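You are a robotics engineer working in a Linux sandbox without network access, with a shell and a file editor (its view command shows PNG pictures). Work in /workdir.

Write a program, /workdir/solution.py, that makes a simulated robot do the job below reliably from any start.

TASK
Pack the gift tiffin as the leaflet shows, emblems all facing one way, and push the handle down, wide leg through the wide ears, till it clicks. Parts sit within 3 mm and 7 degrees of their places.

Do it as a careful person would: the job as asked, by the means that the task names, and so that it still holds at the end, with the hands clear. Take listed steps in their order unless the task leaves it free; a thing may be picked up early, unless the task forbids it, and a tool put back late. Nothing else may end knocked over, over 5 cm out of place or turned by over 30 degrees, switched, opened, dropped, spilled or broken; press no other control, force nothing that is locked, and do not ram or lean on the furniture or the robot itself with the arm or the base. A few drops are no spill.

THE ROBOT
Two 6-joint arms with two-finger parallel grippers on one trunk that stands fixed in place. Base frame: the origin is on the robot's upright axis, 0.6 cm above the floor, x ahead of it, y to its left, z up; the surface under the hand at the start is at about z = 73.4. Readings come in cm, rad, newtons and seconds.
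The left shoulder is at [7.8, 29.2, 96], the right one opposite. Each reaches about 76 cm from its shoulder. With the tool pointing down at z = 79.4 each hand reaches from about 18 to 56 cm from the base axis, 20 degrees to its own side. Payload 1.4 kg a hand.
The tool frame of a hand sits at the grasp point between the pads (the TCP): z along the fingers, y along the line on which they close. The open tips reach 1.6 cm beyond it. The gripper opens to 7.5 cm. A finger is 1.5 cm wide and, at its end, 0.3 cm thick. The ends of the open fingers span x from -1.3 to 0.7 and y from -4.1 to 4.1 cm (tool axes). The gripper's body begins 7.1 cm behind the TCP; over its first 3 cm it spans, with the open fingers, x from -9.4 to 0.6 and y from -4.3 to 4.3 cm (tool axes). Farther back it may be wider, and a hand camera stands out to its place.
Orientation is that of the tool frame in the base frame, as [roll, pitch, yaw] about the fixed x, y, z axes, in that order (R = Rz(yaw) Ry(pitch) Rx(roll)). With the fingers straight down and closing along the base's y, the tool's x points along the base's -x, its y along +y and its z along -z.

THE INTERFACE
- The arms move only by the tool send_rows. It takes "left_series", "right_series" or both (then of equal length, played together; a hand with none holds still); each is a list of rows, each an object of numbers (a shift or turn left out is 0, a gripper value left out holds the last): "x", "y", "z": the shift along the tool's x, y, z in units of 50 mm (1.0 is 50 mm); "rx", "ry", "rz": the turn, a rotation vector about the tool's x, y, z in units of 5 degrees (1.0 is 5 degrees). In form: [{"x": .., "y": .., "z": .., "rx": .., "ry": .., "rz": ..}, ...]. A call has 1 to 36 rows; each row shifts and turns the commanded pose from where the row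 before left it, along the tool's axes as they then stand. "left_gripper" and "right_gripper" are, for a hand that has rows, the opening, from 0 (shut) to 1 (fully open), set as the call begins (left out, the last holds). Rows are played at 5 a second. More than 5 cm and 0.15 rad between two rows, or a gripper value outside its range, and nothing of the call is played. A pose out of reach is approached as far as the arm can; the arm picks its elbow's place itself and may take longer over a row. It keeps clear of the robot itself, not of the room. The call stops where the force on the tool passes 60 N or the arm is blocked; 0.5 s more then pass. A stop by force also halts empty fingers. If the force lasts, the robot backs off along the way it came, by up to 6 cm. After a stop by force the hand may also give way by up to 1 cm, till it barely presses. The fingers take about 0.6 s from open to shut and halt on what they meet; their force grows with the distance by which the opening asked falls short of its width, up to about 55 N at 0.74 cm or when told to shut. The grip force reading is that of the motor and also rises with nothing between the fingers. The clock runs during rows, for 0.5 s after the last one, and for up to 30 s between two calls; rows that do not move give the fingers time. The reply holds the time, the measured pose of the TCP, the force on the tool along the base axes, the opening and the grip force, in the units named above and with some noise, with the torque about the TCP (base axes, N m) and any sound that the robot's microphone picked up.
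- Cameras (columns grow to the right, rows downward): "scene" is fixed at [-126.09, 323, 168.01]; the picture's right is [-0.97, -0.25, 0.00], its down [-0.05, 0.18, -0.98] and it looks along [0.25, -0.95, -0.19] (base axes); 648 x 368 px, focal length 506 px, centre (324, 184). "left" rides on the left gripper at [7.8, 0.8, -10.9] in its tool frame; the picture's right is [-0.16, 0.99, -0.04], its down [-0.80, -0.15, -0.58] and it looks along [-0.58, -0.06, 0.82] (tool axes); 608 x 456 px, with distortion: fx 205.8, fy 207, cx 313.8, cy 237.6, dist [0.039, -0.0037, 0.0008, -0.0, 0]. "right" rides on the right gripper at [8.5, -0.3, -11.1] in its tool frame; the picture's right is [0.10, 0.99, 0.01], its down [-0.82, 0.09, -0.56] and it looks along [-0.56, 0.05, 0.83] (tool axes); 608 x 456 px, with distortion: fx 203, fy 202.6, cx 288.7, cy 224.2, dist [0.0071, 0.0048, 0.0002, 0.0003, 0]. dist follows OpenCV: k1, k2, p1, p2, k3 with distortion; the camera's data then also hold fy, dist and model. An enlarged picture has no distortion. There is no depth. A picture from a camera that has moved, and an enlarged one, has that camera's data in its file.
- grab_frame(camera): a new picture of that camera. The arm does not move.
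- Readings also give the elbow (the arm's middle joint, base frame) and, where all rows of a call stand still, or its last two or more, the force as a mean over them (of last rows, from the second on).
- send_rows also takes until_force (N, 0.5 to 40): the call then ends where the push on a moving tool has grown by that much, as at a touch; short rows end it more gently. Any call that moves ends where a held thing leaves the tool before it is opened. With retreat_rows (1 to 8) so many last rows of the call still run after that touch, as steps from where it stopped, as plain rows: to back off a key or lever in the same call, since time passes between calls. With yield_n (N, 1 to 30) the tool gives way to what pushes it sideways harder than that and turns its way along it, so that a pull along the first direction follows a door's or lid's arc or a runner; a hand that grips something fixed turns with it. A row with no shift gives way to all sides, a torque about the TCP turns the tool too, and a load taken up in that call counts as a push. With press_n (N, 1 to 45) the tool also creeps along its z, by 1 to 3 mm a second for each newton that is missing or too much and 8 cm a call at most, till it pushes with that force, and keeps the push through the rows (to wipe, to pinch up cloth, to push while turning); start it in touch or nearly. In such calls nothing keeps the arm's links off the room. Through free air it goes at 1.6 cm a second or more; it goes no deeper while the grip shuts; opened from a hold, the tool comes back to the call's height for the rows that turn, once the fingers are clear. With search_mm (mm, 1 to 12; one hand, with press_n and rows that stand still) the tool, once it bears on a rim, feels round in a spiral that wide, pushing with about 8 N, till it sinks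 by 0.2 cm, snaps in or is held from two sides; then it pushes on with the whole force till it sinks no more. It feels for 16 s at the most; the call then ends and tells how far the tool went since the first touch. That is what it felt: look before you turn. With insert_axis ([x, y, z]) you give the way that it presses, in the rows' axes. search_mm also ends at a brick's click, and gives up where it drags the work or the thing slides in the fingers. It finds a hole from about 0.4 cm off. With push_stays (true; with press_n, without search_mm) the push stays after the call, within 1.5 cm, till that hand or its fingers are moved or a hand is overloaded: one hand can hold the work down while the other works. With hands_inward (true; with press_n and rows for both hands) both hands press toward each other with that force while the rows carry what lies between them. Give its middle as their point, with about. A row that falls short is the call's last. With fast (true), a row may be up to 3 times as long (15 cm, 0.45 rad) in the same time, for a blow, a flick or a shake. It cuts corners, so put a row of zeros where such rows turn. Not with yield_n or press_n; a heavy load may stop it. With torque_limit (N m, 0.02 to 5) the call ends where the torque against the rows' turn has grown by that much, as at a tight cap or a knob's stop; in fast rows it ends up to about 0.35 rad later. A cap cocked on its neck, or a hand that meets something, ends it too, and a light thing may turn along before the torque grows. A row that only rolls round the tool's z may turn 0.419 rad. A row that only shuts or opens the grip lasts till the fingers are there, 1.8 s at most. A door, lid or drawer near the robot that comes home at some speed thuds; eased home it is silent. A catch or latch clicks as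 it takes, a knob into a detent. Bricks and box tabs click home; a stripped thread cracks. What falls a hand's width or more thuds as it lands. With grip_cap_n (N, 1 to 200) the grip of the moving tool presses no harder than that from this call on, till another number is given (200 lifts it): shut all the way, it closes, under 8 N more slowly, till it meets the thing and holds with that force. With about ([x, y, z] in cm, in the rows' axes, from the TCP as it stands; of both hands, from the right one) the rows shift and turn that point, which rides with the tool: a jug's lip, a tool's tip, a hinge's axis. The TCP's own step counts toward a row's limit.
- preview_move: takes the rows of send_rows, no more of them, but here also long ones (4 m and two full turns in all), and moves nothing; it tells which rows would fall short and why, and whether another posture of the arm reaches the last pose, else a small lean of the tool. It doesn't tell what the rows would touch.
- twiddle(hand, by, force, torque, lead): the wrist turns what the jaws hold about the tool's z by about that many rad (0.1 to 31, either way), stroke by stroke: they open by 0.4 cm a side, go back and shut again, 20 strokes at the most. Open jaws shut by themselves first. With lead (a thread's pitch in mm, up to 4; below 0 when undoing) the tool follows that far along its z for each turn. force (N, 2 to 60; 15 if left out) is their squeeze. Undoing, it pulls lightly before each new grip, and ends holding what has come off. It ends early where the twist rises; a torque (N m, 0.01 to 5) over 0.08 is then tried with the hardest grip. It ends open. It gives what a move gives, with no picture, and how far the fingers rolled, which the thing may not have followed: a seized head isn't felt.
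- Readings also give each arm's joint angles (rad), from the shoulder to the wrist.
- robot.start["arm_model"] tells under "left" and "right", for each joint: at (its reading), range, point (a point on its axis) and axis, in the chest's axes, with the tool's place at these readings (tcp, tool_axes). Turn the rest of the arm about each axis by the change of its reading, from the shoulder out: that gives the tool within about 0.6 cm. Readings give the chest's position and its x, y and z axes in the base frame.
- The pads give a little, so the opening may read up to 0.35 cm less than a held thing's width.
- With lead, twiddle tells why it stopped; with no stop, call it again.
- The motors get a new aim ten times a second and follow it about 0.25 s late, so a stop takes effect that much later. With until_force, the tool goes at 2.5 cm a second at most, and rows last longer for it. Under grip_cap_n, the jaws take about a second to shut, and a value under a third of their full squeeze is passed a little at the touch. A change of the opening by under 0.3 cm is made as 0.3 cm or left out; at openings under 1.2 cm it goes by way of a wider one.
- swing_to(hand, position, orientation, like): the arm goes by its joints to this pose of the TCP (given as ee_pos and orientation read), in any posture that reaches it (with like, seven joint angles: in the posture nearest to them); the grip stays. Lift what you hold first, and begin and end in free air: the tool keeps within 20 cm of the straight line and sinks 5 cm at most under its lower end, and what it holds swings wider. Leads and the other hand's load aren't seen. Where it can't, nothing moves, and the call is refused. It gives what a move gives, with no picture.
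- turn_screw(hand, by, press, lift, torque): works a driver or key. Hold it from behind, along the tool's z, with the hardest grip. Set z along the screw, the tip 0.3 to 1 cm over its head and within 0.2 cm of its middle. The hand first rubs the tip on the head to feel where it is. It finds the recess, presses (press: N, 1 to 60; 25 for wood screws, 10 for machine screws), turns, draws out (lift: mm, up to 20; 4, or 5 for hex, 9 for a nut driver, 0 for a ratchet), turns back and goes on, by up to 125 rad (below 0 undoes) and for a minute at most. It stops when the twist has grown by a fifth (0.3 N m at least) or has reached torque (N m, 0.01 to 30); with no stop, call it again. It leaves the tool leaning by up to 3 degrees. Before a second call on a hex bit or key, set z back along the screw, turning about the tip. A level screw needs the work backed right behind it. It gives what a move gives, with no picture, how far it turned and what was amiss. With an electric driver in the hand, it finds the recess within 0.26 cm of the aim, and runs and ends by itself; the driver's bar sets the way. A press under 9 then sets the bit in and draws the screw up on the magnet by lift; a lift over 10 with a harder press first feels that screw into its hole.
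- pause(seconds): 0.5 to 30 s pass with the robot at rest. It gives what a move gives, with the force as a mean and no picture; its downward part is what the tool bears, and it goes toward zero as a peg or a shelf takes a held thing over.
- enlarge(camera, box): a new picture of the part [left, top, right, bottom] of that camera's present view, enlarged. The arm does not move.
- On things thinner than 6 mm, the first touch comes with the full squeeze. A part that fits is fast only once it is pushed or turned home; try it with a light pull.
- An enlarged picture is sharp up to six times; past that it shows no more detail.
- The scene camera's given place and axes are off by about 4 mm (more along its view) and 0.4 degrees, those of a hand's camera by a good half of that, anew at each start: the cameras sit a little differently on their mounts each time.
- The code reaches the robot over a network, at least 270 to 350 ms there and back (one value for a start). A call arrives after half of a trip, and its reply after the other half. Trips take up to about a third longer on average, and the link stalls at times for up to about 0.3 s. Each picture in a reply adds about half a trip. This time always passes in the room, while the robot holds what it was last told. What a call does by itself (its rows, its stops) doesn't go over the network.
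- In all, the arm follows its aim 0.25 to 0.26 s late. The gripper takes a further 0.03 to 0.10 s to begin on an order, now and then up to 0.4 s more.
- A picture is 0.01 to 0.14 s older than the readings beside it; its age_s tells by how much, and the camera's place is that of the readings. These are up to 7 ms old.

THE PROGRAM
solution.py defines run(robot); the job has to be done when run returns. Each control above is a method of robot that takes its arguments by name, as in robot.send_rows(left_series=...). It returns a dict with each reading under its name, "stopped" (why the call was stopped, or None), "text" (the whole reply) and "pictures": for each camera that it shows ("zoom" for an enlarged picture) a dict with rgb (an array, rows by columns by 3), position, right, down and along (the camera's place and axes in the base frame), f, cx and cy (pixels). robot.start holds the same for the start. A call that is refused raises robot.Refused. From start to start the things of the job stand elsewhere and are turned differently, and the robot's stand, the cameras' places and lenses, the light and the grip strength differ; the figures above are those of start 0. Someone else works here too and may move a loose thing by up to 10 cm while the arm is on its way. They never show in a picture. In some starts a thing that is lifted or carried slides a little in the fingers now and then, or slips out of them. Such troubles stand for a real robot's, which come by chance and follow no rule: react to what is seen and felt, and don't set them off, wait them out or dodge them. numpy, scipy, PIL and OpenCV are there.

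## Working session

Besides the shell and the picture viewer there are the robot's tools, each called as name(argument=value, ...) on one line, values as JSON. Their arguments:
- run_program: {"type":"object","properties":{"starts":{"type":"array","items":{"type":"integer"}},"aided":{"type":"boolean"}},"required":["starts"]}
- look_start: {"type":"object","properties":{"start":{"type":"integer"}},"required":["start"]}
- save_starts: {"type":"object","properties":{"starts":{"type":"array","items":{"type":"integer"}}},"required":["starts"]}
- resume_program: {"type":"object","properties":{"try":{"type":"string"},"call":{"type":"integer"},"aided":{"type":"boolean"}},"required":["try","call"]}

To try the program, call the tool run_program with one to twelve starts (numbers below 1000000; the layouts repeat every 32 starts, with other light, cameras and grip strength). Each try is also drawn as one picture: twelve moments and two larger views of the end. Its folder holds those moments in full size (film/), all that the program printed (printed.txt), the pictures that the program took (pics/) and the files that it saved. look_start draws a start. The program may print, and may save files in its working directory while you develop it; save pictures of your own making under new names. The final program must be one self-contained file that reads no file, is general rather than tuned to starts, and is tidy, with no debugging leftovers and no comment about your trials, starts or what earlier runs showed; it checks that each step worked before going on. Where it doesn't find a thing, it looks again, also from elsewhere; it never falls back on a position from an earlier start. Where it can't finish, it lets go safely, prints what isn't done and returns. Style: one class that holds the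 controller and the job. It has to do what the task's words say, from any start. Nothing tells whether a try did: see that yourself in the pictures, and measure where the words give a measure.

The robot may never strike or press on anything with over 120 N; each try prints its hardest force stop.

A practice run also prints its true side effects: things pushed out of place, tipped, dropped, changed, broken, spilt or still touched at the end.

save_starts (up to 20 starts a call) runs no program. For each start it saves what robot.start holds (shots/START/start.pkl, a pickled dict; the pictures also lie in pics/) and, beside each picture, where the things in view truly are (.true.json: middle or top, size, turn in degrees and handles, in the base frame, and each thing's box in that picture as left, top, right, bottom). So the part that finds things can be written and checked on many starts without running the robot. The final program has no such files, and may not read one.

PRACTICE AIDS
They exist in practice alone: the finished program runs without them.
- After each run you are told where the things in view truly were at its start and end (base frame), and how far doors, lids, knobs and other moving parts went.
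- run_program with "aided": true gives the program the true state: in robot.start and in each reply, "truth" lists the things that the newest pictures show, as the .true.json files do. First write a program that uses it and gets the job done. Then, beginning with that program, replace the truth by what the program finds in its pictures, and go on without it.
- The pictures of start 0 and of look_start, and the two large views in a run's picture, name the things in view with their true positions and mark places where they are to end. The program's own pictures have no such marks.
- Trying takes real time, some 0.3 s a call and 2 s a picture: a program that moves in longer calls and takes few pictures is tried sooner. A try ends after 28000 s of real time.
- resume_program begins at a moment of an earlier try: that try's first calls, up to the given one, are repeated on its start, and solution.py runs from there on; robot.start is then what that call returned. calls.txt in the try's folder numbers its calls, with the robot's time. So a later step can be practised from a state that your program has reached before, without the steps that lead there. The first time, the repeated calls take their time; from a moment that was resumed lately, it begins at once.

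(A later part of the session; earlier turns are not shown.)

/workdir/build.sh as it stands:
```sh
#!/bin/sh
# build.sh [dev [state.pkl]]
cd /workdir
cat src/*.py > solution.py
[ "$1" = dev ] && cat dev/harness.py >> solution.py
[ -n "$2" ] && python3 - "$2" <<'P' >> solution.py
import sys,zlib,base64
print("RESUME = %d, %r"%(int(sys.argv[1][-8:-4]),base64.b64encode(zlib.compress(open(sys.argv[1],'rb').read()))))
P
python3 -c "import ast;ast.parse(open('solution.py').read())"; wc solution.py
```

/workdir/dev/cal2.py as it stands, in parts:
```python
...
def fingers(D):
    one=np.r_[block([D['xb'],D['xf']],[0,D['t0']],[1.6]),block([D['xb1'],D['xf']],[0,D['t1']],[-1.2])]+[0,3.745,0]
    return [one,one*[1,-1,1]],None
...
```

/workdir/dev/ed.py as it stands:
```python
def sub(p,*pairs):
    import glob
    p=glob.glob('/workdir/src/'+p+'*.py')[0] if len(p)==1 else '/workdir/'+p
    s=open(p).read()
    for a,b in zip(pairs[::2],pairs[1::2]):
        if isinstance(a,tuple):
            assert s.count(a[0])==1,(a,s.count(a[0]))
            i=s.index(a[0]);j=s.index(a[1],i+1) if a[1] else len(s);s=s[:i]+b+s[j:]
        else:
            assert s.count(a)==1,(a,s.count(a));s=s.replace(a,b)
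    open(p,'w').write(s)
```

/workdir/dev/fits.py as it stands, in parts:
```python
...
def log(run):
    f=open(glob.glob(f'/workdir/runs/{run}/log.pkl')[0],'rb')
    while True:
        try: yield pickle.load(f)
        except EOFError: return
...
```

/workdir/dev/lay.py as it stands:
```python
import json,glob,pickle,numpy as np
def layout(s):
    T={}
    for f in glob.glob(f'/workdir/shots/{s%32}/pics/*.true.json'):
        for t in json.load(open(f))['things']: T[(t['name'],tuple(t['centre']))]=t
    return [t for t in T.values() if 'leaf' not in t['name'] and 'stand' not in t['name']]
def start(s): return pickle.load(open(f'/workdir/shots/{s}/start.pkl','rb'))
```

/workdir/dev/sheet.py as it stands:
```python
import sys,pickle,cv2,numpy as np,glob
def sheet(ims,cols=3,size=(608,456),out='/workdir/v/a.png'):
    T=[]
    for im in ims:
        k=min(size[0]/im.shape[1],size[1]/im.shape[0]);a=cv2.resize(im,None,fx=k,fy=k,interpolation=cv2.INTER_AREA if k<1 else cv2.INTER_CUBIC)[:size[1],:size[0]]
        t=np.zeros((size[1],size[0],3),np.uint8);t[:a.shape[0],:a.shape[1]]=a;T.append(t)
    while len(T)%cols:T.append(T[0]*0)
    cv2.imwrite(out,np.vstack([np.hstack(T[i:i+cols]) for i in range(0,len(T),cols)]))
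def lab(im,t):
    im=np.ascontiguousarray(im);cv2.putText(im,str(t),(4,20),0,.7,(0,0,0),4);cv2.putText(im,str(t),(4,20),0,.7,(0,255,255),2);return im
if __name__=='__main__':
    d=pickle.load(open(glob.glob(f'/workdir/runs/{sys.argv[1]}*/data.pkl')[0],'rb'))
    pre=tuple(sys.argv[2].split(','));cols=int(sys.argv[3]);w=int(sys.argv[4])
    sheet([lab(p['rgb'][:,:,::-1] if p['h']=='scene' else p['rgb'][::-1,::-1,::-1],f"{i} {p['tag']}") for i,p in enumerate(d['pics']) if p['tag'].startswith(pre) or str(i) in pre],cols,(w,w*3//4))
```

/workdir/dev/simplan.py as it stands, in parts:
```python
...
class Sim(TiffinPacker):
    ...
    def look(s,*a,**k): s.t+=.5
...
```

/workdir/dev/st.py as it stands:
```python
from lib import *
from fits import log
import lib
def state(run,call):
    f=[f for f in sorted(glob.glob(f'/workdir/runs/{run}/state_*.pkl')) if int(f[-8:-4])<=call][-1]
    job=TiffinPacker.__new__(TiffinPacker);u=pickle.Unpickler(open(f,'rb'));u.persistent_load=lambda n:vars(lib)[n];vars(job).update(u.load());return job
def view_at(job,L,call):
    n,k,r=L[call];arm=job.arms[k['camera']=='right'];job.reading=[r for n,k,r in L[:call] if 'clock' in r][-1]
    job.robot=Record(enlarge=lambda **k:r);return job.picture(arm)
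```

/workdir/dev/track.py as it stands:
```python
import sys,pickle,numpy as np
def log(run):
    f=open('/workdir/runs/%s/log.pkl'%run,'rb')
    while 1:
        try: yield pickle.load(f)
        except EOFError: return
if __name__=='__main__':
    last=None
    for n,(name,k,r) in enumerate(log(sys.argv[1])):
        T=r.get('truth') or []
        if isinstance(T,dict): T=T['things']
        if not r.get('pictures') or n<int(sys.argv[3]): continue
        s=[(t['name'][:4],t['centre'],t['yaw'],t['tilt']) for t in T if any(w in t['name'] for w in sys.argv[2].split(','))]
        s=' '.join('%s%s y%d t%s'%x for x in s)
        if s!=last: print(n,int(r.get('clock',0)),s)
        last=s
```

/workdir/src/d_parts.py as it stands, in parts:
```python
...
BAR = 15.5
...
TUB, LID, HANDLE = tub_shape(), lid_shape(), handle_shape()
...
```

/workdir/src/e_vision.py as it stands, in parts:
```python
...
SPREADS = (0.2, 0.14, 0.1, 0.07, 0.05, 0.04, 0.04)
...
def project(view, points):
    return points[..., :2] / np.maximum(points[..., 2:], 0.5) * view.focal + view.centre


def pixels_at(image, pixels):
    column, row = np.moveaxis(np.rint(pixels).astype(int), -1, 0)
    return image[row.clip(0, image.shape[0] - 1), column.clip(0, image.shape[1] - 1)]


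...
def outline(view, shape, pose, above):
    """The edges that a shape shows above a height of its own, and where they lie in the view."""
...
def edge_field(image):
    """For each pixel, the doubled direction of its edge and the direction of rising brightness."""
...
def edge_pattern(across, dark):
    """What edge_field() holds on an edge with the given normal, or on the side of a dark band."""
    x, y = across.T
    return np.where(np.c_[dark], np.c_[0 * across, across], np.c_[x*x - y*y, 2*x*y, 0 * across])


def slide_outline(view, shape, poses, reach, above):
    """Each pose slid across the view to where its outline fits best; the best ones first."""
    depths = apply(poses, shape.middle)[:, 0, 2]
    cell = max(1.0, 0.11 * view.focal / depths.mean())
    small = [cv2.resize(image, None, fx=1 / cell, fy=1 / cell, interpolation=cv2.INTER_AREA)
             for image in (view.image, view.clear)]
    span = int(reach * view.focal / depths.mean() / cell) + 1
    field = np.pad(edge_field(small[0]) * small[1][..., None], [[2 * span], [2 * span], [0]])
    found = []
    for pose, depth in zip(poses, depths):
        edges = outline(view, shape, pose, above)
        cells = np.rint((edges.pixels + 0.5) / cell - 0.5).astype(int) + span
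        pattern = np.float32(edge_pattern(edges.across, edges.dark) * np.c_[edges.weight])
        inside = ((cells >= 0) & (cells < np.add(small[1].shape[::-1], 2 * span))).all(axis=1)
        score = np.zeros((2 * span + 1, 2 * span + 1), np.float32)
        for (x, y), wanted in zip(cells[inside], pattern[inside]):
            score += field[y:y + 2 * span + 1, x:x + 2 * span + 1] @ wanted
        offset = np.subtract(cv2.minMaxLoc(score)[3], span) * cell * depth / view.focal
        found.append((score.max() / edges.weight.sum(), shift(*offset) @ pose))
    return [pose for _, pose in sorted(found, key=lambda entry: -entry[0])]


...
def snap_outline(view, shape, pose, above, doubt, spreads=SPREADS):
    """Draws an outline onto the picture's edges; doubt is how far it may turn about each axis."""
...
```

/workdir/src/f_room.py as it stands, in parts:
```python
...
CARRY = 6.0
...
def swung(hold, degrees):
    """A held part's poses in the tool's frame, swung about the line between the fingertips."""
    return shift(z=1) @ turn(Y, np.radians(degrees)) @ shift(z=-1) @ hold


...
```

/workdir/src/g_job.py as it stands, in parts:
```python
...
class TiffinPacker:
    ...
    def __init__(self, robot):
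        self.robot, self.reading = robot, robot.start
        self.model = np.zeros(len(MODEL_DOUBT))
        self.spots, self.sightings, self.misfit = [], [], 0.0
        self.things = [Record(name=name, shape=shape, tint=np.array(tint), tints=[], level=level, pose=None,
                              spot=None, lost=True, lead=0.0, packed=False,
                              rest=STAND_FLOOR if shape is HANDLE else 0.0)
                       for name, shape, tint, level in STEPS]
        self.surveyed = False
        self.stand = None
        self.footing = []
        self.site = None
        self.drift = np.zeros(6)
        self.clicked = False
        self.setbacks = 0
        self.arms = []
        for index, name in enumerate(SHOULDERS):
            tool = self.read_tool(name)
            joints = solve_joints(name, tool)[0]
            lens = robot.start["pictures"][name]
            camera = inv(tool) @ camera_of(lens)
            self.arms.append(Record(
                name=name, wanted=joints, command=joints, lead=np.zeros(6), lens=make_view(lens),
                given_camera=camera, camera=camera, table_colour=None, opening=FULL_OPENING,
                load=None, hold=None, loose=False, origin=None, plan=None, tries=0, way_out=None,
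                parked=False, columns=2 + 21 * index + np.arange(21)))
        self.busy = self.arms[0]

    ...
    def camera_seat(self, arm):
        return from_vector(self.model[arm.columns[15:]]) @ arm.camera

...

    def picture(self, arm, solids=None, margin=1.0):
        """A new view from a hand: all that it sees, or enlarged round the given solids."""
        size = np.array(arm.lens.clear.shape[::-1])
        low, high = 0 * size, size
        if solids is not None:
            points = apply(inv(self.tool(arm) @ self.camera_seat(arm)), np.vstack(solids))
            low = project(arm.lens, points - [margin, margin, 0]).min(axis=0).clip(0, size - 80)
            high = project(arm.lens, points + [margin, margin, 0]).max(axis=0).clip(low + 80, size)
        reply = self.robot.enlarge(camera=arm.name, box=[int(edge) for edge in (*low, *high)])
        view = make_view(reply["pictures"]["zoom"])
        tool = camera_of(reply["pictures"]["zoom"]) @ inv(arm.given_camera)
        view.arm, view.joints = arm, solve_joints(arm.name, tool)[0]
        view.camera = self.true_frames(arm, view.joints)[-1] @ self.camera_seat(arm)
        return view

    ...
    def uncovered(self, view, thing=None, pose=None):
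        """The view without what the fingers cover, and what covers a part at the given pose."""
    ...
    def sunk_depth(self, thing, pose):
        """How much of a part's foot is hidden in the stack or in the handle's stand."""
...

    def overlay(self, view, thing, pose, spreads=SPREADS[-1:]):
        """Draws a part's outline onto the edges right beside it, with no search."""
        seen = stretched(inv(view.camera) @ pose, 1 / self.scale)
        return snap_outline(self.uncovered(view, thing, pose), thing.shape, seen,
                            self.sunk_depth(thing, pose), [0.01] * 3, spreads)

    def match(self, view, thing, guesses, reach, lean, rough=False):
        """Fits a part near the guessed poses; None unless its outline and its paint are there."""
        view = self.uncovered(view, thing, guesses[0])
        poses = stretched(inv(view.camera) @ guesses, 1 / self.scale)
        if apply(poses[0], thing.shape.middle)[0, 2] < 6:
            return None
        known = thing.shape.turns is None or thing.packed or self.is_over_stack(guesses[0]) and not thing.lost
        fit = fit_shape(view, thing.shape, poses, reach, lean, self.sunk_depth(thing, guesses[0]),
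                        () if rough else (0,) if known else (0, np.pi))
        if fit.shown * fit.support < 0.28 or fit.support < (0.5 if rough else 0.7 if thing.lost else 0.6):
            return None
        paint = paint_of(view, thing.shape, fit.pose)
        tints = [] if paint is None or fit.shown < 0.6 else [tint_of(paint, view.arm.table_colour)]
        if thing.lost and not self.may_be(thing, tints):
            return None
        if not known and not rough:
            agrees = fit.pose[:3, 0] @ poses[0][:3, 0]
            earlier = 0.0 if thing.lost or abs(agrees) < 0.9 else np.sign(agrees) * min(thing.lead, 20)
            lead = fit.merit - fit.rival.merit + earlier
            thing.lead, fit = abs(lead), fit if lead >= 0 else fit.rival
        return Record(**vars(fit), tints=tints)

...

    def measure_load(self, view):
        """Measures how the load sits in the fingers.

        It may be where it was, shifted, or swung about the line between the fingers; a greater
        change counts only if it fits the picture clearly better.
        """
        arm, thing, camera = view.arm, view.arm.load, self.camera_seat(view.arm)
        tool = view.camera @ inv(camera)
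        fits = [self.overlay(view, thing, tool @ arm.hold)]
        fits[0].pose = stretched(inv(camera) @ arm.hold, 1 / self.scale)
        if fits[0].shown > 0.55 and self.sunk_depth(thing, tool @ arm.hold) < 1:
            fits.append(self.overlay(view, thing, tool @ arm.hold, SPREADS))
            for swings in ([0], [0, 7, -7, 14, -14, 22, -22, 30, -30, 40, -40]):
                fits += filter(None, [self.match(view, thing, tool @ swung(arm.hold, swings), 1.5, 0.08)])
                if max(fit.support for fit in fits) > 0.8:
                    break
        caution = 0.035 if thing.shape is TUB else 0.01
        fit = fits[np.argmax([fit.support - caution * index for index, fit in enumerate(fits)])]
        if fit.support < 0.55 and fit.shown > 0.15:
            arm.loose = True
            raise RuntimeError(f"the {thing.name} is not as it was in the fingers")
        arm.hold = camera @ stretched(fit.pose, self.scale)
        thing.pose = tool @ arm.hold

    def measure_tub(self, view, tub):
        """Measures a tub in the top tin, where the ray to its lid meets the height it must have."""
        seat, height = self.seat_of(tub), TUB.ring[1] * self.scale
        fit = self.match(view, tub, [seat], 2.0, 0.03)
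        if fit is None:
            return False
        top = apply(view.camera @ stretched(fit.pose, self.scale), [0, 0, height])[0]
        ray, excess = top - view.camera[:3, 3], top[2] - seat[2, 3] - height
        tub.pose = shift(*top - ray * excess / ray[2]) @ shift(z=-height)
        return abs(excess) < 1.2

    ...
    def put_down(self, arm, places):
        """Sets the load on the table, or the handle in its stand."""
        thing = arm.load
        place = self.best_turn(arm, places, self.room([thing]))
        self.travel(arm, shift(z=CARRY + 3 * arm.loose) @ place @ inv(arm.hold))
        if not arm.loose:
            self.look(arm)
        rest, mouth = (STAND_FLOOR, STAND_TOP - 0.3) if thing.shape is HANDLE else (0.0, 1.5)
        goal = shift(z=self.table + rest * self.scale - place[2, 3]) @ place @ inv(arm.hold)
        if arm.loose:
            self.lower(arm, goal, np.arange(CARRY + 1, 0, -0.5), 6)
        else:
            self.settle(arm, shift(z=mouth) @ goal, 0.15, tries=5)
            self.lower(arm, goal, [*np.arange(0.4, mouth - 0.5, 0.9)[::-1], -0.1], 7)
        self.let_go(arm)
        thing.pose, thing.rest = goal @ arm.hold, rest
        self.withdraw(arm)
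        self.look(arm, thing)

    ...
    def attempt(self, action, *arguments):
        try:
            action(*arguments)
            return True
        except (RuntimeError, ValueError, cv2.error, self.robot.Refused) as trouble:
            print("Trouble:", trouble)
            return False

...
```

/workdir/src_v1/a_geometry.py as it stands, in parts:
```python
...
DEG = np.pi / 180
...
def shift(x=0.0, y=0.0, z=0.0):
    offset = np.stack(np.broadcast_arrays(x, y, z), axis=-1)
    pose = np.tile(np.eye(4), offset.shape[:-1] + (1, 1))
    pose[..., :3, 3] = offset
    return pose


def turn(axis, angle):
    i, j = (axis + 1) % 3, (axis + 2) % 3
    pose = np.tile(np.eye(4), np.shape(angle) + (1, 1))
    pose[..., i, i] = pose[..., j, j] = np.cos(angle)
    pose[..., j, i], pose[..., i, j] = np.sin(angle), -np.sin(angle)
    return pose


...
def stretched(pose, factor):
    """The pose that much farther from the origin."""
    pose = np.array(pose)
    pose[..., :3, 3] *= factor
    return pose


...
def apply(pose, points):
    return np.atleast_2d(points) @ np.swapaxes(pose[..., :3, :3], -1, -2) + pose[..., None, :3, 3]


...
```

```bash
cd /workdir && ls runs/024_start23 | grep -v "^fit\|^state"; ls runs/024_start23/film; for d in runs/02[1-7]*; do a=$(grep "SEATED lid" $d/trace.txt | tail -1 | sed 's/.*SEATED lid//'); b=$(grep -B1 "heard: snap" $d/trace.txt | head -1 | sed 's/.*push//'); [ -n "$a" ] && echo "$(basename $d) $a |$b"; done; grep -h "heard" runs/02*/trace.txt | sed 's/.*heard/heard/' | sort | uniq -c
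```

```text
calls.txt
film
film.png
log.pkl
pics
printed.txt
solution.py
trace.txt
00_0s.png
01_25s.png
02_62s.png
03_102s.png
04_130s.png
05_197s.png
06_246s.png
07_346s.png
08_433s.png
09_551s.png
10_760s.png
11_816s.png
021_start0  [0.00 0.00 0.00] yaw -20.0 lean 0.0 | 412  937   settled in 3 [-0.04 0.04 0.05 0.47 0.02 -0.56] F [2 -1 2]
021_start11  [0.00 0.00 0.00] yaw -90.0 lean 0.0 | 362  814   settled in 3 [-0.04 -0.06 0.04 -1.05 -0.91 -0.05] F [2 2 -1]
021_start2  [0.00 0.00 0.00] yaw 60.0 lean 0.0 | 281  606   settled in 2 [0.04 0.00 0.08 -0.85 0.51 -0.10] F [3 1 -1]
021_start27  [0.00 0.00 0.00] yaw 120.0 lean 0.0 |
022_start3  [-0.07 -0.02 0.33] yaw -80.0 lean 0.7 TRUE[-0.1 -0.1] dz0.1 y142 t0 |
022_start4  [0.22 -0.00 0.18] yaw -40.0 lean 0.7 TRUE[0.0 0.0] dz-0.1 y-142 t1 | 295  593   settled in 2 [0.02 -0.01 -0.00 -0.80 -0.62 -0.61] F [6 2 1]
022_start5  [0.06 0.01 0.14] yaw -30.0 lean 0.5 TRUE[0.1 -0.1] dz-0.0 y-103 t0 | 319  699   settled in 3 [0.03 0.05 0.04 -0.71 1.22 1.12] F [4 -2 0]
023_start10  [0.80 -0.34 0.23] yaw -50.0 lean 1.7 TRUE[0.0 -0.1] dz0.0 y187 t2 |
023_start12  [0.33 0.30 0.18] yaw -70.0 lean 0.6 TRUE[0.0 0.1] dz-0.1 y-65 t0 | 352  763   settled in 4 [0.00 -0.05 0.06 0.20 -0.73 0.12] F [6 5 2]
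023_start13  [-0.03 -0.01 0.16] yaw -30.0 lean 0.2 TRUE[0.0 0.0] dz-0.1 y-5 t0 | 288  598   settled in 2 [-0.02 -0.07 0.03 -0.20 -0.49 0.25] F [-3 -0 -4]
023_start15  [0.03 0.13 0.17] yaw 80.0 lean 0.5 TRUE[0.0 0.0] dz0.0 y156 t0 | 312  644   settled in 5 [-0.02 0.03 0.06 0.06 -0.16 0.09] F [5 2 2]
023_start6  [-0.10 -0.08 0.19] yaw 30.0 lean 1.0 TRUE[-0.1 -0.1] dz-0.0 y197 t0 | 320  702   settled in 2 [0.01 -0.03 0.03 0.53 1.00 0.13] F [-3 -2 -3]
023_start7  [0.05 -0.02 0.22] yaw 40.0 lean 0.8 TRUE[0.0 0.0] dz0.1 y96 t0 | 413  881   settled in 2 [-0.02 0.07 0.02 0.36 0.02 -0.11] F [-3 -6 -3]
023_start9  [-0.05 0.02 0.10] yaw -0.0 lean 0.7 TRUE[0.0 -0.1] dz-0.0 y213 t1 | 327  702   settled in 6 [-0.13 -0.03 -0.11 0.10 0.51 0.33] F [-7 2 -3]
024_start14  [-0.10 -0.05 0.05] yaw -270.0 lean 0.3 TRUE[-0.1 0.1] dz0.0 y0 t0 | 392  834   settled in 2 [0.05 -0.01 0.05 0.53 -1.02 0.08] F [-2 3 -3]
024_start16  [-0.06 0.01 0.13] yaw -19.9 lean 0.1 TRUE[-0.1 0.0] dz0.1 y21 t0 | 333  673   settled in 3 [0.01 -0.02 0.02 -0.29 -0.26 0.08] F [-3 -1 0]
024_start17  [-0.01 0.03 0.14] yaw 10.1 lean 0.1 TRUE[0.0 0.0] dz0.0 y15 t1 | 372  844   settled in 3 [-0.06 -0.03 -0.06 0.23 -0.42 -0.07] F [-4 -7 -3]
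024_start18  [0.02 0.05 0.22] yaw -10.0 lean 0.5 TRUE[0.0 -0.1] dz0.1 y68 t1 | 317  711   settled in 3 [-0.03 0.01 -0.02 0.24 -0.41 0.01] F [4 3 2]
024_start20  [0.13 0.13 0.14] yaw 30.0 lean 1.2 TRUE[0.0 0.0] dz0.0 y-49 t2 |
024_start22  [-0.07 -0.01 0.06] yaw 29.9 lean 0.5 TRUE[-0.1 0.0] dz-0.1 y18 t0 | 304  654   settled in 4 [-0.02 0.01 -0.02 -0.62 0.84 0.53] F [4 -2 2]
024_start23  [0.03 -0.08 0.25] yaw -30.1 lean 0.9 TRUE[0.0 0.0] dz0.1 y43 t1 | 370  798   settled in 2 [0.02 -0.00 0.05 0.47 1.22 -0.13] F [5 5 3]
024_start24  [-0.10 0.01 0.32] yaw 100.0 lean 0.9 TRUE[-0.1 0.1] dz0.2 y23 t1 | 293  650   settled in 4 [-0.00 -0.01 0.07 0.24 -0.13 0.07] F [2 2 0]
027_start24  [-0.13 0.07 0.34] yaw 100.0 lean 0.4 TRUE[0.0 0.0] dz0.2 y23 t0 | [0.05 0.09 -0.48 -0.07 -0.04 0.14] [3 2 12]
     20 heard: snap
      2 heard: thud
      1 heard: thud, thud, thud
```

```bash
cd /workdir && tail -2 runs/027_start24/calls.txt | cut -c1-150; ls runs/027_start24/state_*; ./build.sh dev runs/027_start24/state_0302.pkl; echo "MAX_TROUBLES = 0" >> solution.py
```

```text
315 686.0 s send_rows
316 688.5 s send_rows
runs/027_start24/state_0224.pkl
runs/027_start24/state_0248.pkl
runs/027_start24/state_0266.pkl
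runs/027_start24/state_0302.pkl
  1874  11341 147007 solution.py
```

resume_program(try="027_start24", call=302, aided=true)

```text
start 24: the program ran to its end; ended at 695 s after 16 calls; force stops 0; side effects: none; picture: runs/030_start24/film.png
truly, at the start (base frame, cm): deep tiffin tin middle [60.5, 12.8, 77.9], turned 164.0 degrees; choco cookie tub middle [26.8, 14.9, 75.7], turned 100.0 degrees; choco cookie tub middle [52.3, 34.2, 75.7], turned 18.0 degrees; yellow tiffin tin middle [22.4, 69.1, 76.5], turned -14.0 degrees; cheese cookie tub middle [43.2, -13.7, 75.7], turned 170.0 degrees; red tiffin tin middle [31.3, 37.7, 76.5], turned 26.0 degrees; jam cookie tub middle [39.2, 5.8, 75.7], turned 174.0 degrees; tiffin lid middle [42.3, 22.3, 75.6], turned -72.0 degrees; tiffin handle middle [58.2, -2.0, 83.2], turned -64.0 degrees; handle stand middle [58.5, -1.9, 76.2], turned -64.0 degrees
truly, at the end (base frame, cm): deep tiffin tin middle [35.7, 51.0, 77.9], turned -50.0 degrees; yellow tiffin tin middle [35.6, 51.0, 83.4], turned -50.0 degrees; red tiffin tin middle [35.5, 51.0, 87.6], turned -50.0 degrees; jam cookie tub middle [35.6, 51.0, 87.5], turned -119.0 degrees; tiffin lid middle [35.5, 51.0, 90.8], turned -27.0 degrees; tiffin handle middle [35.7, 51.0, 87.6], turned -50.0 degrees; leaflet middle [63.5, 55.0, 87.6], turned -81.0 degrees
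The tiffin is packed.
```

```bash
cd /workdir && cat runs/030_start24/trace.txt | cut -c1-150
```

```text
 302  659  SEATED handle [-0.08 0.03 -0.26] yaw 0.6 lean 1.0 TRUE[0.3 0.1] dz-0.2 y0 t1
 302  659  PRESS
 303  664   went l [35.4 51.3 98.8] q [0.63 0.35 -0.21 1.43 -0.26 1.54] miss [-0.6 -0.6 0.3 -1.0 1.4 0.2]
 304  664   see l red tin sup 0.94 sh 0.61 lead 0 #21 [35.76 50.76 85.08] y-50.1 l0.0 mf 136/69 s0.978 t74.10 ERR[0.26 -0.24 -0.17] dyaw -0.1
 305  668      . [-0.22 -0.19 -0.09 -0.16 0.28 0.60] z97.9 F [-1 1 3] w4.58
 306  669      . [0.08 0.04 0.25 0.30 -0.34 0.63] z97.9 F [5 4 2] w4.58
 307  671      . [-0.04 -0.05 0.09 0.07 -0.03 0.59] z97.9 F [-2 -1 -3] w4.58
 307  671   settled in 3 [-0.04 -0.05 0.09 0.07 -0.03 0.59] F [-2 -1 -3]
 308  673      . [0.07 0.03 -0.04 0.24 -0.25 0.72] z96.1 F [4 5 2] w4.58
 308  673   settled in 1 [0.07 0.03 -0.04 0.24 -0.25 0.72] F [4 5 2]
 309  674      . [0.04 0.00 -0.01 0.17 -0.16 0.69] z95.7 F [4 3 1] w4.58
 310  676      . [0.02 0.07 -0.06 0.17 -0.16 0.69] z95.4 F [2 2 1] w4.58
 311  678   push [0.06 0.01 -0.02 0.17 -0.16 0.46] [3 3 3]
 312  680   push [0.08 0.07 0.05 0.17 -0.16 0.58] [4 3 6]
 313  681   push [0.07 0.13 0.12 0.17 -0.16 0.63] [2 2 12]
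 314  683   !! heard: snap
 314  683   push [0.20 0.11 0.19 0.38 -0.35 0.42] [2 2 17]
 315  684   push [0.14 0.19 -0.07 0.43 -0.31 0.65] [-5 -4 0]
 316  686   push [-0.00 0.07 0.04 0.11 0.01 0.53] [4 4 2]
 317  688      . [-0.15 -0.06 -0.00 -0.24 0.57 0.52] z98.9 F [-4 -2 -3] w4.55
 318  695  END cpu 1
```

```bash
cd /workdir && cat dev/slides.py; python3 dev/slides.py "02*" | cut -c1-170; grep -B3 -A6 "RAISE in measure_load" runs/024_start20/trace.txt | cut -c1-170; cd dev; python3 track.py 024_start20 "tiffin handle" 280 | head -5
```

```text
import sys,glob,re
import numpy as np
for p in sorted(glob.glob('runs/%s/trace.txt'%sys.argv[1])):
    last=None
    for l in open(p):
        if 'PICK' in l: last=l.split()[1]
        m=re.search(r'load (.*?) sup.*moved \[(.*?)\] (w\S+)',l)
        if m:
            v=np.array(m.group(2).split(),float)
            if np.linalg.norm(v[:3])>0.45 or np.linalg.norm(v[3:])>6: print(p.split('/')[1],*l.split()[:2],'pick@',last,m.group(1),v,m.group(3))
        if 'left the tool' in l and '!!' in l or 'not as it was' in l: print(p.split('/')[1],'pick@',last,l.strip()[:90])
021_start11 47 102 pick@ 59 deep tin [-0.39 -0.37 -0.15  1.87  0.07 -2.5 ] w0.36
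021_start27 67 150 pick@ 120 first choco tub [-0.42 -0.    0.23 -0.16 -1.67  0.05] w5.11
021_start27 223 549 pick@ 510 cheese tub [-0.78  0.05  0.15  0.05 -0.55 -0.02] w5.11
021_start27 265 654 pick@ 624 red tin [ 0.12 -0.08  0.7   1.13 -1.83 -0.06] w0.39
021_start27 348 816 pick@ 795 handle [-0.27 -0.5   0.55  2.77 -1.68 -0.19] w1.87
022_start6 pick@ 425 209  458   RAISE in measure_load the red tin is not as it was in the fingers
022_start6 pick@ 425 214  475   RAISE in measure_load the red tin is not as it was in the fingers
022_start6 pick@ 425 218  482   RAISE in measure_load the red tin is not as it was in the fingers
022_start6 pick@ 425 222  489   RAISE in measure_load the red tin is not as it was in the fingers
022_start6 pick@ 425 225  496    !! stopped in row 7 (left hand): the held thing left the tool; the commanded p
022_start6 244 543 pick@ 498 red tin [ 0.55  0.04  0.58 -0.24  2.53  1.78] w0.36
022_start6 pick@ 566 257  576   RAISE in measure_load the red tin is not as it was in the fingers
022_start6 pick@ 566 262  590   RAISE in measure_load the red tin is not as it was in the fingers
022_start6 pick@ 566 266  597   RAISE in measure_load the red tin is not as it was in the fingers
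023_start12 75 165 pick@ 134 first choco tub [ 0.08  0.01  0.67 -0.36  0.19  0.09] w5.27
023_start14 59 116 pick@ 61 deep tin [ 0.59 -0.06 -0.09  0.5   4.43  0.02] w0.43
023_start7 74 171 pick@ 121 first choco tub [-0.55 -0.2   0.9   0.03 -0.62 -0.04] w5.55
023_start9 101 222 pick@ 179 second choco tub [ 0.08 -0.03  0.51  0.01 -0.01 -0.  ] w5.28
023_start9 121 267 pick@ 234 second choco tub [ 0.18 -0.05  0.6  -0.31 -1.04  0.11] w5.25
023_start9 123 271 pick@ 234 second choco tub [ 0.21 -0.    0.52 -0.27  0.91  0.09] w5.22
024_start14 77 174 pick@ 138 first choco tub [ 0.03  0.03  0.57 -0.   -0.    0.  ] w5.29
024_start16 301 615 pick@ 589 handle [-0.41 -0.41 -0.76  3.45  0.29 -1.54] w1.96
024_start17 283 656 pick@ 628 jam tub [-0.06 -0.06  0.49  0.46 -1.34 -0.18] w5.29
024_start18 94 216 pick@ 196 second choco tub [-0.44 -0.    0.54 -0.26 -6.24  0.07] w5.12
024_start18 151 345 pick@ 308 yellow tin [ 0.31  0.1  -0.35  0.25  1.98 -0.3 ] w0.36
024_start18 285 652 pick@ 614 handle [-0.15  0.39 -0.43 -3.1  -1.63 -1.03] w1.92
024_start20 pick@ 635 298  682   RAISE in measure_load the handle is not as it was in the fingers
024_start23 165 362 pick@ 340 second choco tub [-0.16  0.04  0.42  0.26 -2.13 -0.1 ] w5.38
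028_start24 pick@ 672 324  704   RAISE in measure_load the handle is not as it was in the fingers
 296  676   load handle sup 0.91 sh 0.71 lead 71 [62.00 -21.26 81.94] y-121.0 l2.0 moved [-0.00 0.00 0.00 -0.00 -0.00 0.00] w1.92 ERR[-0.63 -0.18 -0.22] dyaw -1.0 tilt 2
 296  676  THREAD
 297  682   went r [33.8 -10.7 109.1] q [0.98 -0.29 0.36 0.69 -0.53 -1.09] miss [0.1 -0.6 -0.6 0.1 0.0 -1.0]
 298  682   RAISE in measure_load the handle is not as it was in the fingers 
 298  682  RECOVER
 300  687      . [0.08 -0.60 -0.62 0.14 0.00 -0.95] z109.1 F [3 3 2] w1.92
 300  687  SET_ASIDE
 300  687   PUT_DOWN
 301  692    went r [62.0 -21.3 100.2] q [0.39 0.81 -0.69 0.76 -0.66 -0.89] miss [-0.0 -0.6 -0.4 -0.2 0.1 -1.1]
 302  694       . [0.52 -0.09 0.38 0.37 -1.19 -0.87] z98.3 F [11 5 1] w1.92
281 0 tiff[63.1, -21.2, 84.1] y-121 t2
296 0 tiff[62.9, -21.2, 90.4] y-120 t2
298 0 tiff[33.3, -10.3, 102.5] y-76 t12
318 0 tiff[73.4, -34.3, 75.7] y-147 t89
```

```bash
cd /workdir && cat dev/fits.py | head -30; export OMP_NUM_THREADS=1 OPENBLAS_NUM_THREADS=1; python3 dev/fits.py 024_start20 "[296,298]" 2 620 || (cd dev; python3 fits.py 024_start20 "[296,298]" 2 620)
```

```text
"""fits.py RUN from to [cols width]: sheet of fit overlays;  raw pictures with RAW=1"""
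import sys,glob,cv2,os,pickle
from sheet import sheet,lab
def log(run):
    f=open(glob.glob(f'/workdir/runs/{run}/log.pkl')[0],'rb')
    while True:
        try: yield pickle.load(f)
        except EOFError: return
if __name__=='__main__':
    run=sys.argv[1];sel=eval(sys.argv[2]);cols=int(sys.argv[3]) if len(sys.argv)>3 else 4;w=int(sys.argv[4]) if len(sys.argv)>4 else 400
    if os.environ.get('RAW'): ims=[lab(p['rgb'][::-1,::-1,::-1],i) for i,(n,k,r) in enumerate(log(run)) if i in sel for p in r.get('pictures',{}).values()]
    else: ims=[lab(cv2.imread(f),f[-12:-8]) for f in sorted(glob.glob(f'/workdir/runs/{run}/fit_*.jpg')) if int(f[-12:-8]) in sel]
    sheet(ims,cols,(w,w*3//4));print(len(ims))
3
```

View /workdir/v/a.png

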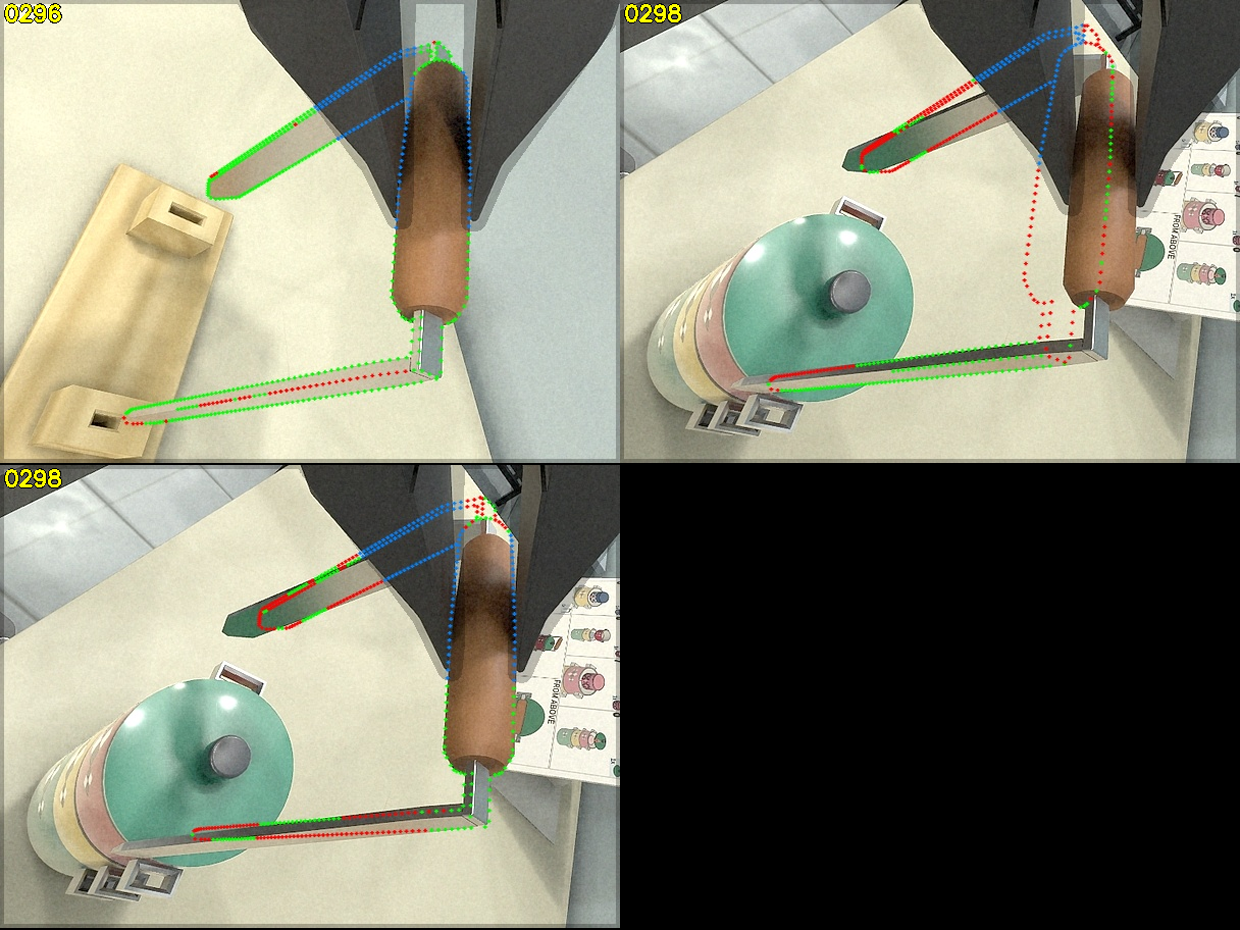

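```bash
cd /workdir/dev && export OMP_NUM_THREADS=1 OPENBLAS_NUM_THREADS=1 && cat > mkheld.py <<'E'
from st import *
import re,os
out=[]
for p in sorted(glob.glob('/workdir/runs/02[234]*/trace.txt')):
    run=p.split('/')[3];calls=[int(l.split()[0]) for l in open(p) if 'load handle' in l or 'handle is not as' in l][:2]
    if not calls: continue
    L=list(log(run))
    for c in calls:
        t=[t for t in L[c][2]['truth'] if t['name']=='tiffin handle'][0]
        out.append((run,c,L[c],[r for n,k,r in L[:c] if 'clock' in r][-1],t))
pickle.dump(out,open('held.pkl','wb'));print(len(out))
E
python3 mkheld.py; cat > held.py <<'E'
from st import *
import lib
def cases():
    for run,c,entry,reading,t in pickle.load(open('held.pkl','rb')):
        job=state(run,c);view=view_at(job,[('x',{},reading),entry],1);arm=view.arm;h=job.things[-1]
        arm.load=h;h.rest=None;h.spot=None
        tool=view.camera@inv(job.camera_seat(arm))
        P=shift(*t['centre'])@turn(Z,t['yaw']*DEG)@shift(z=-8.25*job.scale)
        hold=inv(tool)@P;bar=apply(hold,[0,0,BAR*job.scale])[0]
        arm.hold=shift(y=-bar[1])@hold
        yield run,c,job,view,arm
if __name__=='__main__':
  rng=np.random.default_rng(int(sys.argv[1]));bad=0;n=0;T=[]
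  for run,c,job,view,arm in cases():
    try: job.measure_load(view)
    except RuntimeError: print(run,c,'no base fit');continue
    good=arm.hold;tool=view.camera@inv(job.camera_seat(arm));s0=job.overlay(view,arm.load,tool@good).support
    res=[]
    for k in range(2):
        d=rng.uniform(-1,1,4)*[.9,.9,12,20]
        B=shift(z=BAR*job.scale)
        arm.hold=shift(d[0],0,d[1])@swung(good@B@turn(X,d[3]*DEG)@inv(B),d[2]);t0=time.time()
        try: job.measure_load(view);e=norm(apply(arm.hold,[[5,0,0],[-5,0,0]])-apply(good,[[5,0,0],[-5,0,0]]),axis=1).max()
        except RuntimeError: e=9
        T.append(time.time()-t0);res.append(e);bad+=e>.25;n+=1
    if max(res)>.25 or s0<.8: print(run,c,'sup %.2f'%s0,np.round(res,2))
  print('bad',bad,'of',n,'time',np.mean(T).round(1))
E
python3 held.py 0 | tail -5
```

```text
32
024_start23 340 sup 0.91 [9 9]
024_start23 342 sup 0.96 [9.   0.02]
024_start24 263 sup 0.90 [0.04 9.  ]
024_start24 265 sup 0.89 [0. 9.]
bad 40 of 62 time 0.8
```

```bash
cd /workdir/dev && export OMP_NUM_THREADS=1 OPENBLAS_NUM_THREADS=1 && python3 - <<'E'
from ed import sub
sub('e','''def slide_outline(view, shape, poses, reach, above):
    """Each pose slid across the view to where its outline fits best; the best ones first."""
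    depths = apply(poses, shape.middle)[:, 0, 2]
    cell = max(1.0, 0.11 * view.focal / depths.mean())
    small = [cv2.resize(image, None, fx=1 / cell, fy=1 / cell, interpolation=cv2.INTER_AREA)
             for image in (view.image, view.clear)]
    span = int(reach * view.focal / depths.mean() / cell) + 1
    field = np.pad(edge_field(small[0]) * small[1][..., None], [[2 * span], [2 * span], [0]])
''','''def coarse_field(view, cell):
    """The edge field of the view's clear part, with cells of so many pixels."""
    image, clear = [cv2.resize(layer, None, fx=1 / cell, fy=1 / cell, interpolation=cv2.INTER_AREA)
                    for layer in (view.image, view.clear)]
    return edge_field(image) * clear[..., None]


def outline_scores(view, shape, poses, grain):
    """For many similar poses, how well the outline lies on edges, seen at a grain in cm."""
    edges = outline(view, shape, poses[0], -1)
    cell = max(1.0, grain * view.focal / edges.seen[:, 2].mean())
    cells = (project(view, apply(poses, edges.points[::2])) + 0.5) / cell - 0.5
    pattern = edge_pattern(edges.across, edges.dark) * np.c_[edges.weight]
    return np.einsum("pek,ek->p", pixels_at(coarse_field(view, cell), cells), pattern[::2])


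def slide_outline(view, shape, poses, reach, above):
    """Each pose slid across the view to where its outline fits best; the best ones first."""
    depths = apply(poses, shape.middle)[:, 0, 2]
    cell = max(1.0, 0.11 * view.focal / depths.mean())
    span = int(reach * view.focal / depths.mean() / cell) + 1
    field = np.pad(coarse_field(view, cell), [[2 * span], [2 * span], [0]])
''','''(cells < np.add(small[1].shape[::-1], 2 * span))''','''(cells + 2 * span < field.shape[1::-1])''')
sub('g',('    def measure_load(self','    def measure_tub'),'''    def slipped_handle(self, view, tool):
        """Likely poses of the held handle after it has shifted, swung and rolled about its bar."""
        arm, bar = view.arm, shift(z=BAR * self.scale)
        view, slips = self.uncovered(view), np.zeros((24, 4))
        for share, grain in ((1, 0.25), (0.25, 0.16), (0.08, 0.1)):
            slips = slips[:, None] + self.dice.uniform(-share, share, (24, 400, 4)) * [1.3, 1.3, 20, 28]
            x, z, swing, roll = slips.reshape(-1, 4).T
            poses = tool @ shift(x, 0, z) @ swung(arm.hold @ bar @ turn(X, roll * DEG) @ inv(bar), swing)
            seen = stretched(inv(view.camera) @ poses, 1 / self.scale)
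            scores = outline_scores(view, HANDLE, seen, grain).reshape(24, -1)
            best = np.arange(24), scores.argmax(axis=1)
            slips = slips[best]
        return poses.reshape(24, -1, 4, 4)[best][np.argsort(-scores[best])[:4]]

    def measure_load(self, view):
        """Measures how the load sits in the fingers.

        It may be where it was, a little beside it, or have slipped farther; a greater change counts
        only if it fits the picture clearly better.
        """
        arm, thing, camera = view.arm, view.arm.load, self.camera_seat(view.arm)
        tool = view.camera @ inv(camera)
        fits = [self.overlay(view, thing, tool @ arm.hold)]
        fits[0].pose = stretched(inv(camera) @ arm.hold, 1 / self.scale)
        if fits[0].shown > 0.55 and self.sunk_depth(thing, tool @ arm.hold) < 1:
            fits.append(self.overlay(view, thing, tool @ arm.hold, SPREADS))
            for swings in ([0], [0, 7, -7, 14, -14, 22, -22, 30, -30, 40, -40]):
                if thing.shape is HANDLE:
                    fits.append(max((self.overlay(view, thing, pose, SPREADS[1:], 0.05)
                                     for pose in self.slipped_handle(view, tool)), key=lambda fit: fit.merit))
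                else:
                    fits += filter(None, [self.match(view, thing, tool @ swung(arm.hold, swings), 1.5, 0.08)])
                if max(fit.support for fit in fits) > 0.8:
                    break
        caution = 0.035 if thing.shape is TUB else 0.01
        fit = fits[np.argmax([fit.support - caution * index for index, fit in enumerate(fits)])]
        if fit.support < 0.55 and fit.shown > 0.15:
            arm.loose = True
            raise RuntimeError(f"the {thing.name} is not as it was in the fingers")
        arm.hold = camera @ stretched(fit.pose, self.scale)
        thing.pose = tool @ arm.hold

''','def overlay(self, view, thing, pose, spreads=SPREADS[-1:]):','def overlay(self, view, thing, pose, spreads=SPREADS[-1:], doubt=0.01):','[0.01] * 3, spreads)','[doubt] * 3, spreads)',
'''        self.setbacks = 0
        self.arms = []''','''        self.setbacks = 0
        self.arms = []''','self.dice.uniform','dice.uniform','''        view, slips = self.uncovered(view), np.zeros((24, 4))
''','''        view, slips, dice = self.uncovered(view), np.zeros((24, 4)), np.random.default_rng()
''')
E
python3 held.py 0 | tail -25
```

```text
023_start6 293 sup 0.87 [0.01 9.  ]
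bad 1 of 64 time 0.6
```

```bash
cd /workdir/dev && export OMP_NUM_THREADS=1 OPENBLAS_NUM_THREADS=1 && python3 - <<'E'
from ed import sub
sub('g',('    def slipped_handle(self','    def measure_tub'),'''    def refit_handle(self, view, tool):
        """Fits the held handle, which may have shifted, swung and rolled about its bar."""
        arm, bar = view.arm, shift(z=BAR * self.scale)
        view, slips = self.uncovered(view), np.zeros((24, 4))
        for share, grain in ((1, 0.25), (0.25, 0.16), (0.08, 0.1)):
            slips = slips[:, None] + np.random.uniform(-share, share, (24, 400, 4)) * [1.3, 1.3, 20, 28]
            x, z, swing, roll = np.moveaxis(slips, -1, 0)
            poses = tool @ shift(x, 0, z) @ swung(arm.hold @ bar @ turn(X, roll * DEG) @ inv(bar), swing)
            scores = outline_scores(view, HANDLE, self.in_view(view, poses), grain)
            best = np.argsort(-scores.max(axis=1))
            best = best, scores[best].argmax(axis=1)
            slips, poses = slips[best], poses[best]
        return max((self.overlay(view, arm.load, pose, SPREADS[1:], 0.05) for pose in poses[:4]),
                   key=lambda fit: fit.merit)

    def measure_load(self, view):
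        """Measures how the load sits in the fingers.

        It may be where it was, a little beside it, or have slipped farther; a greater change counts
        only if it fits the picture clearly better.
        """
        arm, thing, camera = view.arm, view.arm.load, self.camera_seat(view.arm)
        tool = view.camera @ inv(camera)
        fits = [self.overlay(view, thing, tool @ arm.hold)]
        fits[0].pose = self.in_view(view, tool @ arm.hold)
        if fits[0].shown > 0.55 and self.sunk_depth(thing, tool @ arm.hold) < 1:
            fits.append(self.overlay(view, thing, tool @ arm.hold, SPREADS))
            for swings in ([0], [0, 7, -7, 14, -14], [0, 22, -22, 30, -30, 40, -40]):
                fit = (self.refit_handle(view, tool) if thing.shape is HANDLE
                       else self.match(view, thing, tool @ swung(arm.hold, swings), 1.5, 0.08))
                fits += [fit] if fit else []
                if max(fit.support for fit in fits) > 0.8:
                    break
        caution = 0.035 if thing.shape is TUB else 0.01
        fit = fits[np.argmax([fit.support - caution * index for index, fit in enumerate(fits)])]
        arm.loose = fit.support < 0.55 and fit.shown > 0.15
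        if arm.loose:
            raise RuntimeError(f"the {thing.name} is not as it was in the fingers")
        arm.hold = camera @ stretched(fit.pose, self.scale)
        thing.pose = tool @ arm.hold

''','''        seen = stretched(inv(view.camera) @ pose, 1 / self.scale)
        return snap_outline(self.uncovered(view, thing, pose), thing.shape, seen,
''','''        return snap_outline(self.uncovered(view, thing, pose), thing.shape, self.in_view(view, pose),
''','''        poses = stretched(inv(view.camera) @ guesses, 1 / self.scale)
''','''        poses = self.in_view(view, guesses)
''','''    def picture(self, arm''','''    def in_view(self, view, pose):
        """A part's pose in the camera's frame, as if the part had its nominal size."""
        return stretched(inv(view.camera) @ pose, 1 / self.scale)

    def picture(self, arm''','''        if not arm.loose:
            self.look(arm)
''','''        self.attempt(self.look, arm)
''','shift(z=CARRY + 3 * arm.loose) @ place','shift(z=CARRY + 3 * (arm.loose and thing.shape is not HANDLE)) @ place')
sub('e','outline(view, shape, poses[0], -1)','outline(view, shape, poses.reshape(-1, 4, 4)[0], -1)','"pek,ek->p"','"...ek,ek"')
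E
python3 held.py 1 | tail; cat simplan.py
```

```text
024_start22 273 sup 0.85 [12.    0.02]
bad 1 of 64 time 0.6
"""ideal kinematic run of the planner over the layouts"""
from lib import *
from lay import *
from multiprocessing import Pool
import traceback
cv2.setNumThreads(1)
KEY=['deep','choco','choco','yellow','cheese','red','jam','lid','handle']
class Sim(TiffinPacker):
    def __init__(s,n,jit=0):
        s.n=n;s.t=0;s.log=[];rng=np.random.default_rng(n);r=start(n%32);TiffinPacker.__init__(s,Record(start=r,send_rows=s.rows,Refused=KeyError));s.reading=dict(r);L=layout(n)
        if sum('choco' in t['name'] for t in L)<2: t=dict([t for t in L if 'choco' in t['name']][0]);t['centre']=[t['centre'][0]+1,-33,0];L.append(t)
        s.model[0]=np.log([t for t in L if 'handle' in t['name']][0]['size'][2]/16.45);s.model[1]=min(t['foot_top_z'][0] for t in L)-74
        s.L=[]
        for k in KEY:
            t=[t for t in L if k in t['name']][0];L.remove(t);s.L.append(true_pose(t))
        if n>=32:
            for a in s.arms:s.model[a.columns[:6]]=rng.normal(size=6)*np.array(ARM_DOUBT[:6])*.8
            for k in (0,3,5): s.L[k]=s.L[k]@turn(Z,rng.uniform(0,6.3))
    def seat_camera(s,arm): pass
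    def recover(s): raise ZeroDivisionError
    def measure_tub(s,*a): return True
    def measure(s,*a): return True
    def picture(s,*a): pass
    def plan_view(s,*a):
        p=TiffinPacker.plan_view(s,*a);t=180-lean_of(p.tool)/DEG
        if p.cost>5 and a[1]<.3: s.log.append('V%.0f/%.0f'%(p.cost,t))
        return p
    def survey(s,first=False):
        if s.surveyed: return
        s.surveyed=True
        for i,(th,P) in enumerate(zip(s.things,s.L)):
            th.pose=P;th.lost=False;th.lead=50;s.spots.append(Record(pose=P));s.footing.append(i)
        s.stand=8
    def look(s,*a,**k): s.t+=.5
    def rows(s,**k):
        for a in s.arms:
            if a.name+'_series' in k:
                R=k[a.name+'_series'];s.t+=.85+.2*len(R)
                for r in R: assert norm([r.get(c,0) for c in 'xyz'])<.99 and norm([r.get('r'+c,0) for c in 'xyz'])*5*DEG<.149,r
                T=joint_frames(a.name,a.command)[-1];s.reading[a.name+'_ee_pos']=T[:3,3];s.reading[a.name+'_orientation']=Rotation.from_matrix(T[:3,:3]).as_euler('xyz')
                if a.name+'_gripper' in k: s.reading[a.name+'_gripper_width']=max(k[a.name+'_gripper']*7.5,getattr(s,'w',0))
        return {**s.reading,'stopped':None,'text':'heard: snap' if s.things[7].packed else '','heard':'snap' if s.things[7].packed else ''}
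    def pick(s,thing,plan,room):
        s.w={'tin':.35,'tub':5.3,'lid':2,'handle':1.9}[thing.shape.kind];T=thing.pose@plan.grasp
        s.log.append('%s:%s%.0f/%.0f'%(thing.name[:3],plan.arm.name[0],plan.cost,180-lean_of(T)/DEG)+('p%.0f'%(np.arcsin(plan.grasp[0,2])/DEG) if thing.shape is HANDLE else ''));TiffinPacker.pick(s,thing,plan,room)
    def press(s,h):
        p=s.plan_press(h.pose,s.room([h]));s.log.append('P%s%.0f'%(p.arm.name[0],180-lean_of(p.tool)/DEG));TiffinPacker.press(s,h)
    def choose_site(s):
        S=TiffinPacker.choose_site(s);s.log.append('(%.0f,%.0f,%.0f)'%(*S[:2,3],yaw_of(S)/DEG));return S
def one(n):
    import io,contextlib
    s=Sim(n);t0=time.time();e='';buf=io.StringIO()
    with contextlib.redirect_stdout(buf):
        try:s.pack()
        except RuntimeError as x:e='!! '+str(x)+' '+traceback.format_exc().split('in ')[-2][:12].split()[0]
        except ZeroDivisionError:e='!!'
        except Exception:e='EXC '+repr(sys.exc_info()[1])[:80]+str([f.lineno for f in traceback.extract_tb(sys.exc_info()[2])])
    return '%d %ds %dc '%(n,s.t,time.time()-t0)+' '.join(s.log)+' '+e+' '.join(l for l in buf.getvalue().split('\n') if 'Trouble' in l or 'Not done' in l)[:300]
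if __name__=='__main__':
    for l in Pool(2).imap(one,eval(sys.argv[1])):print(l,flush=True)
```

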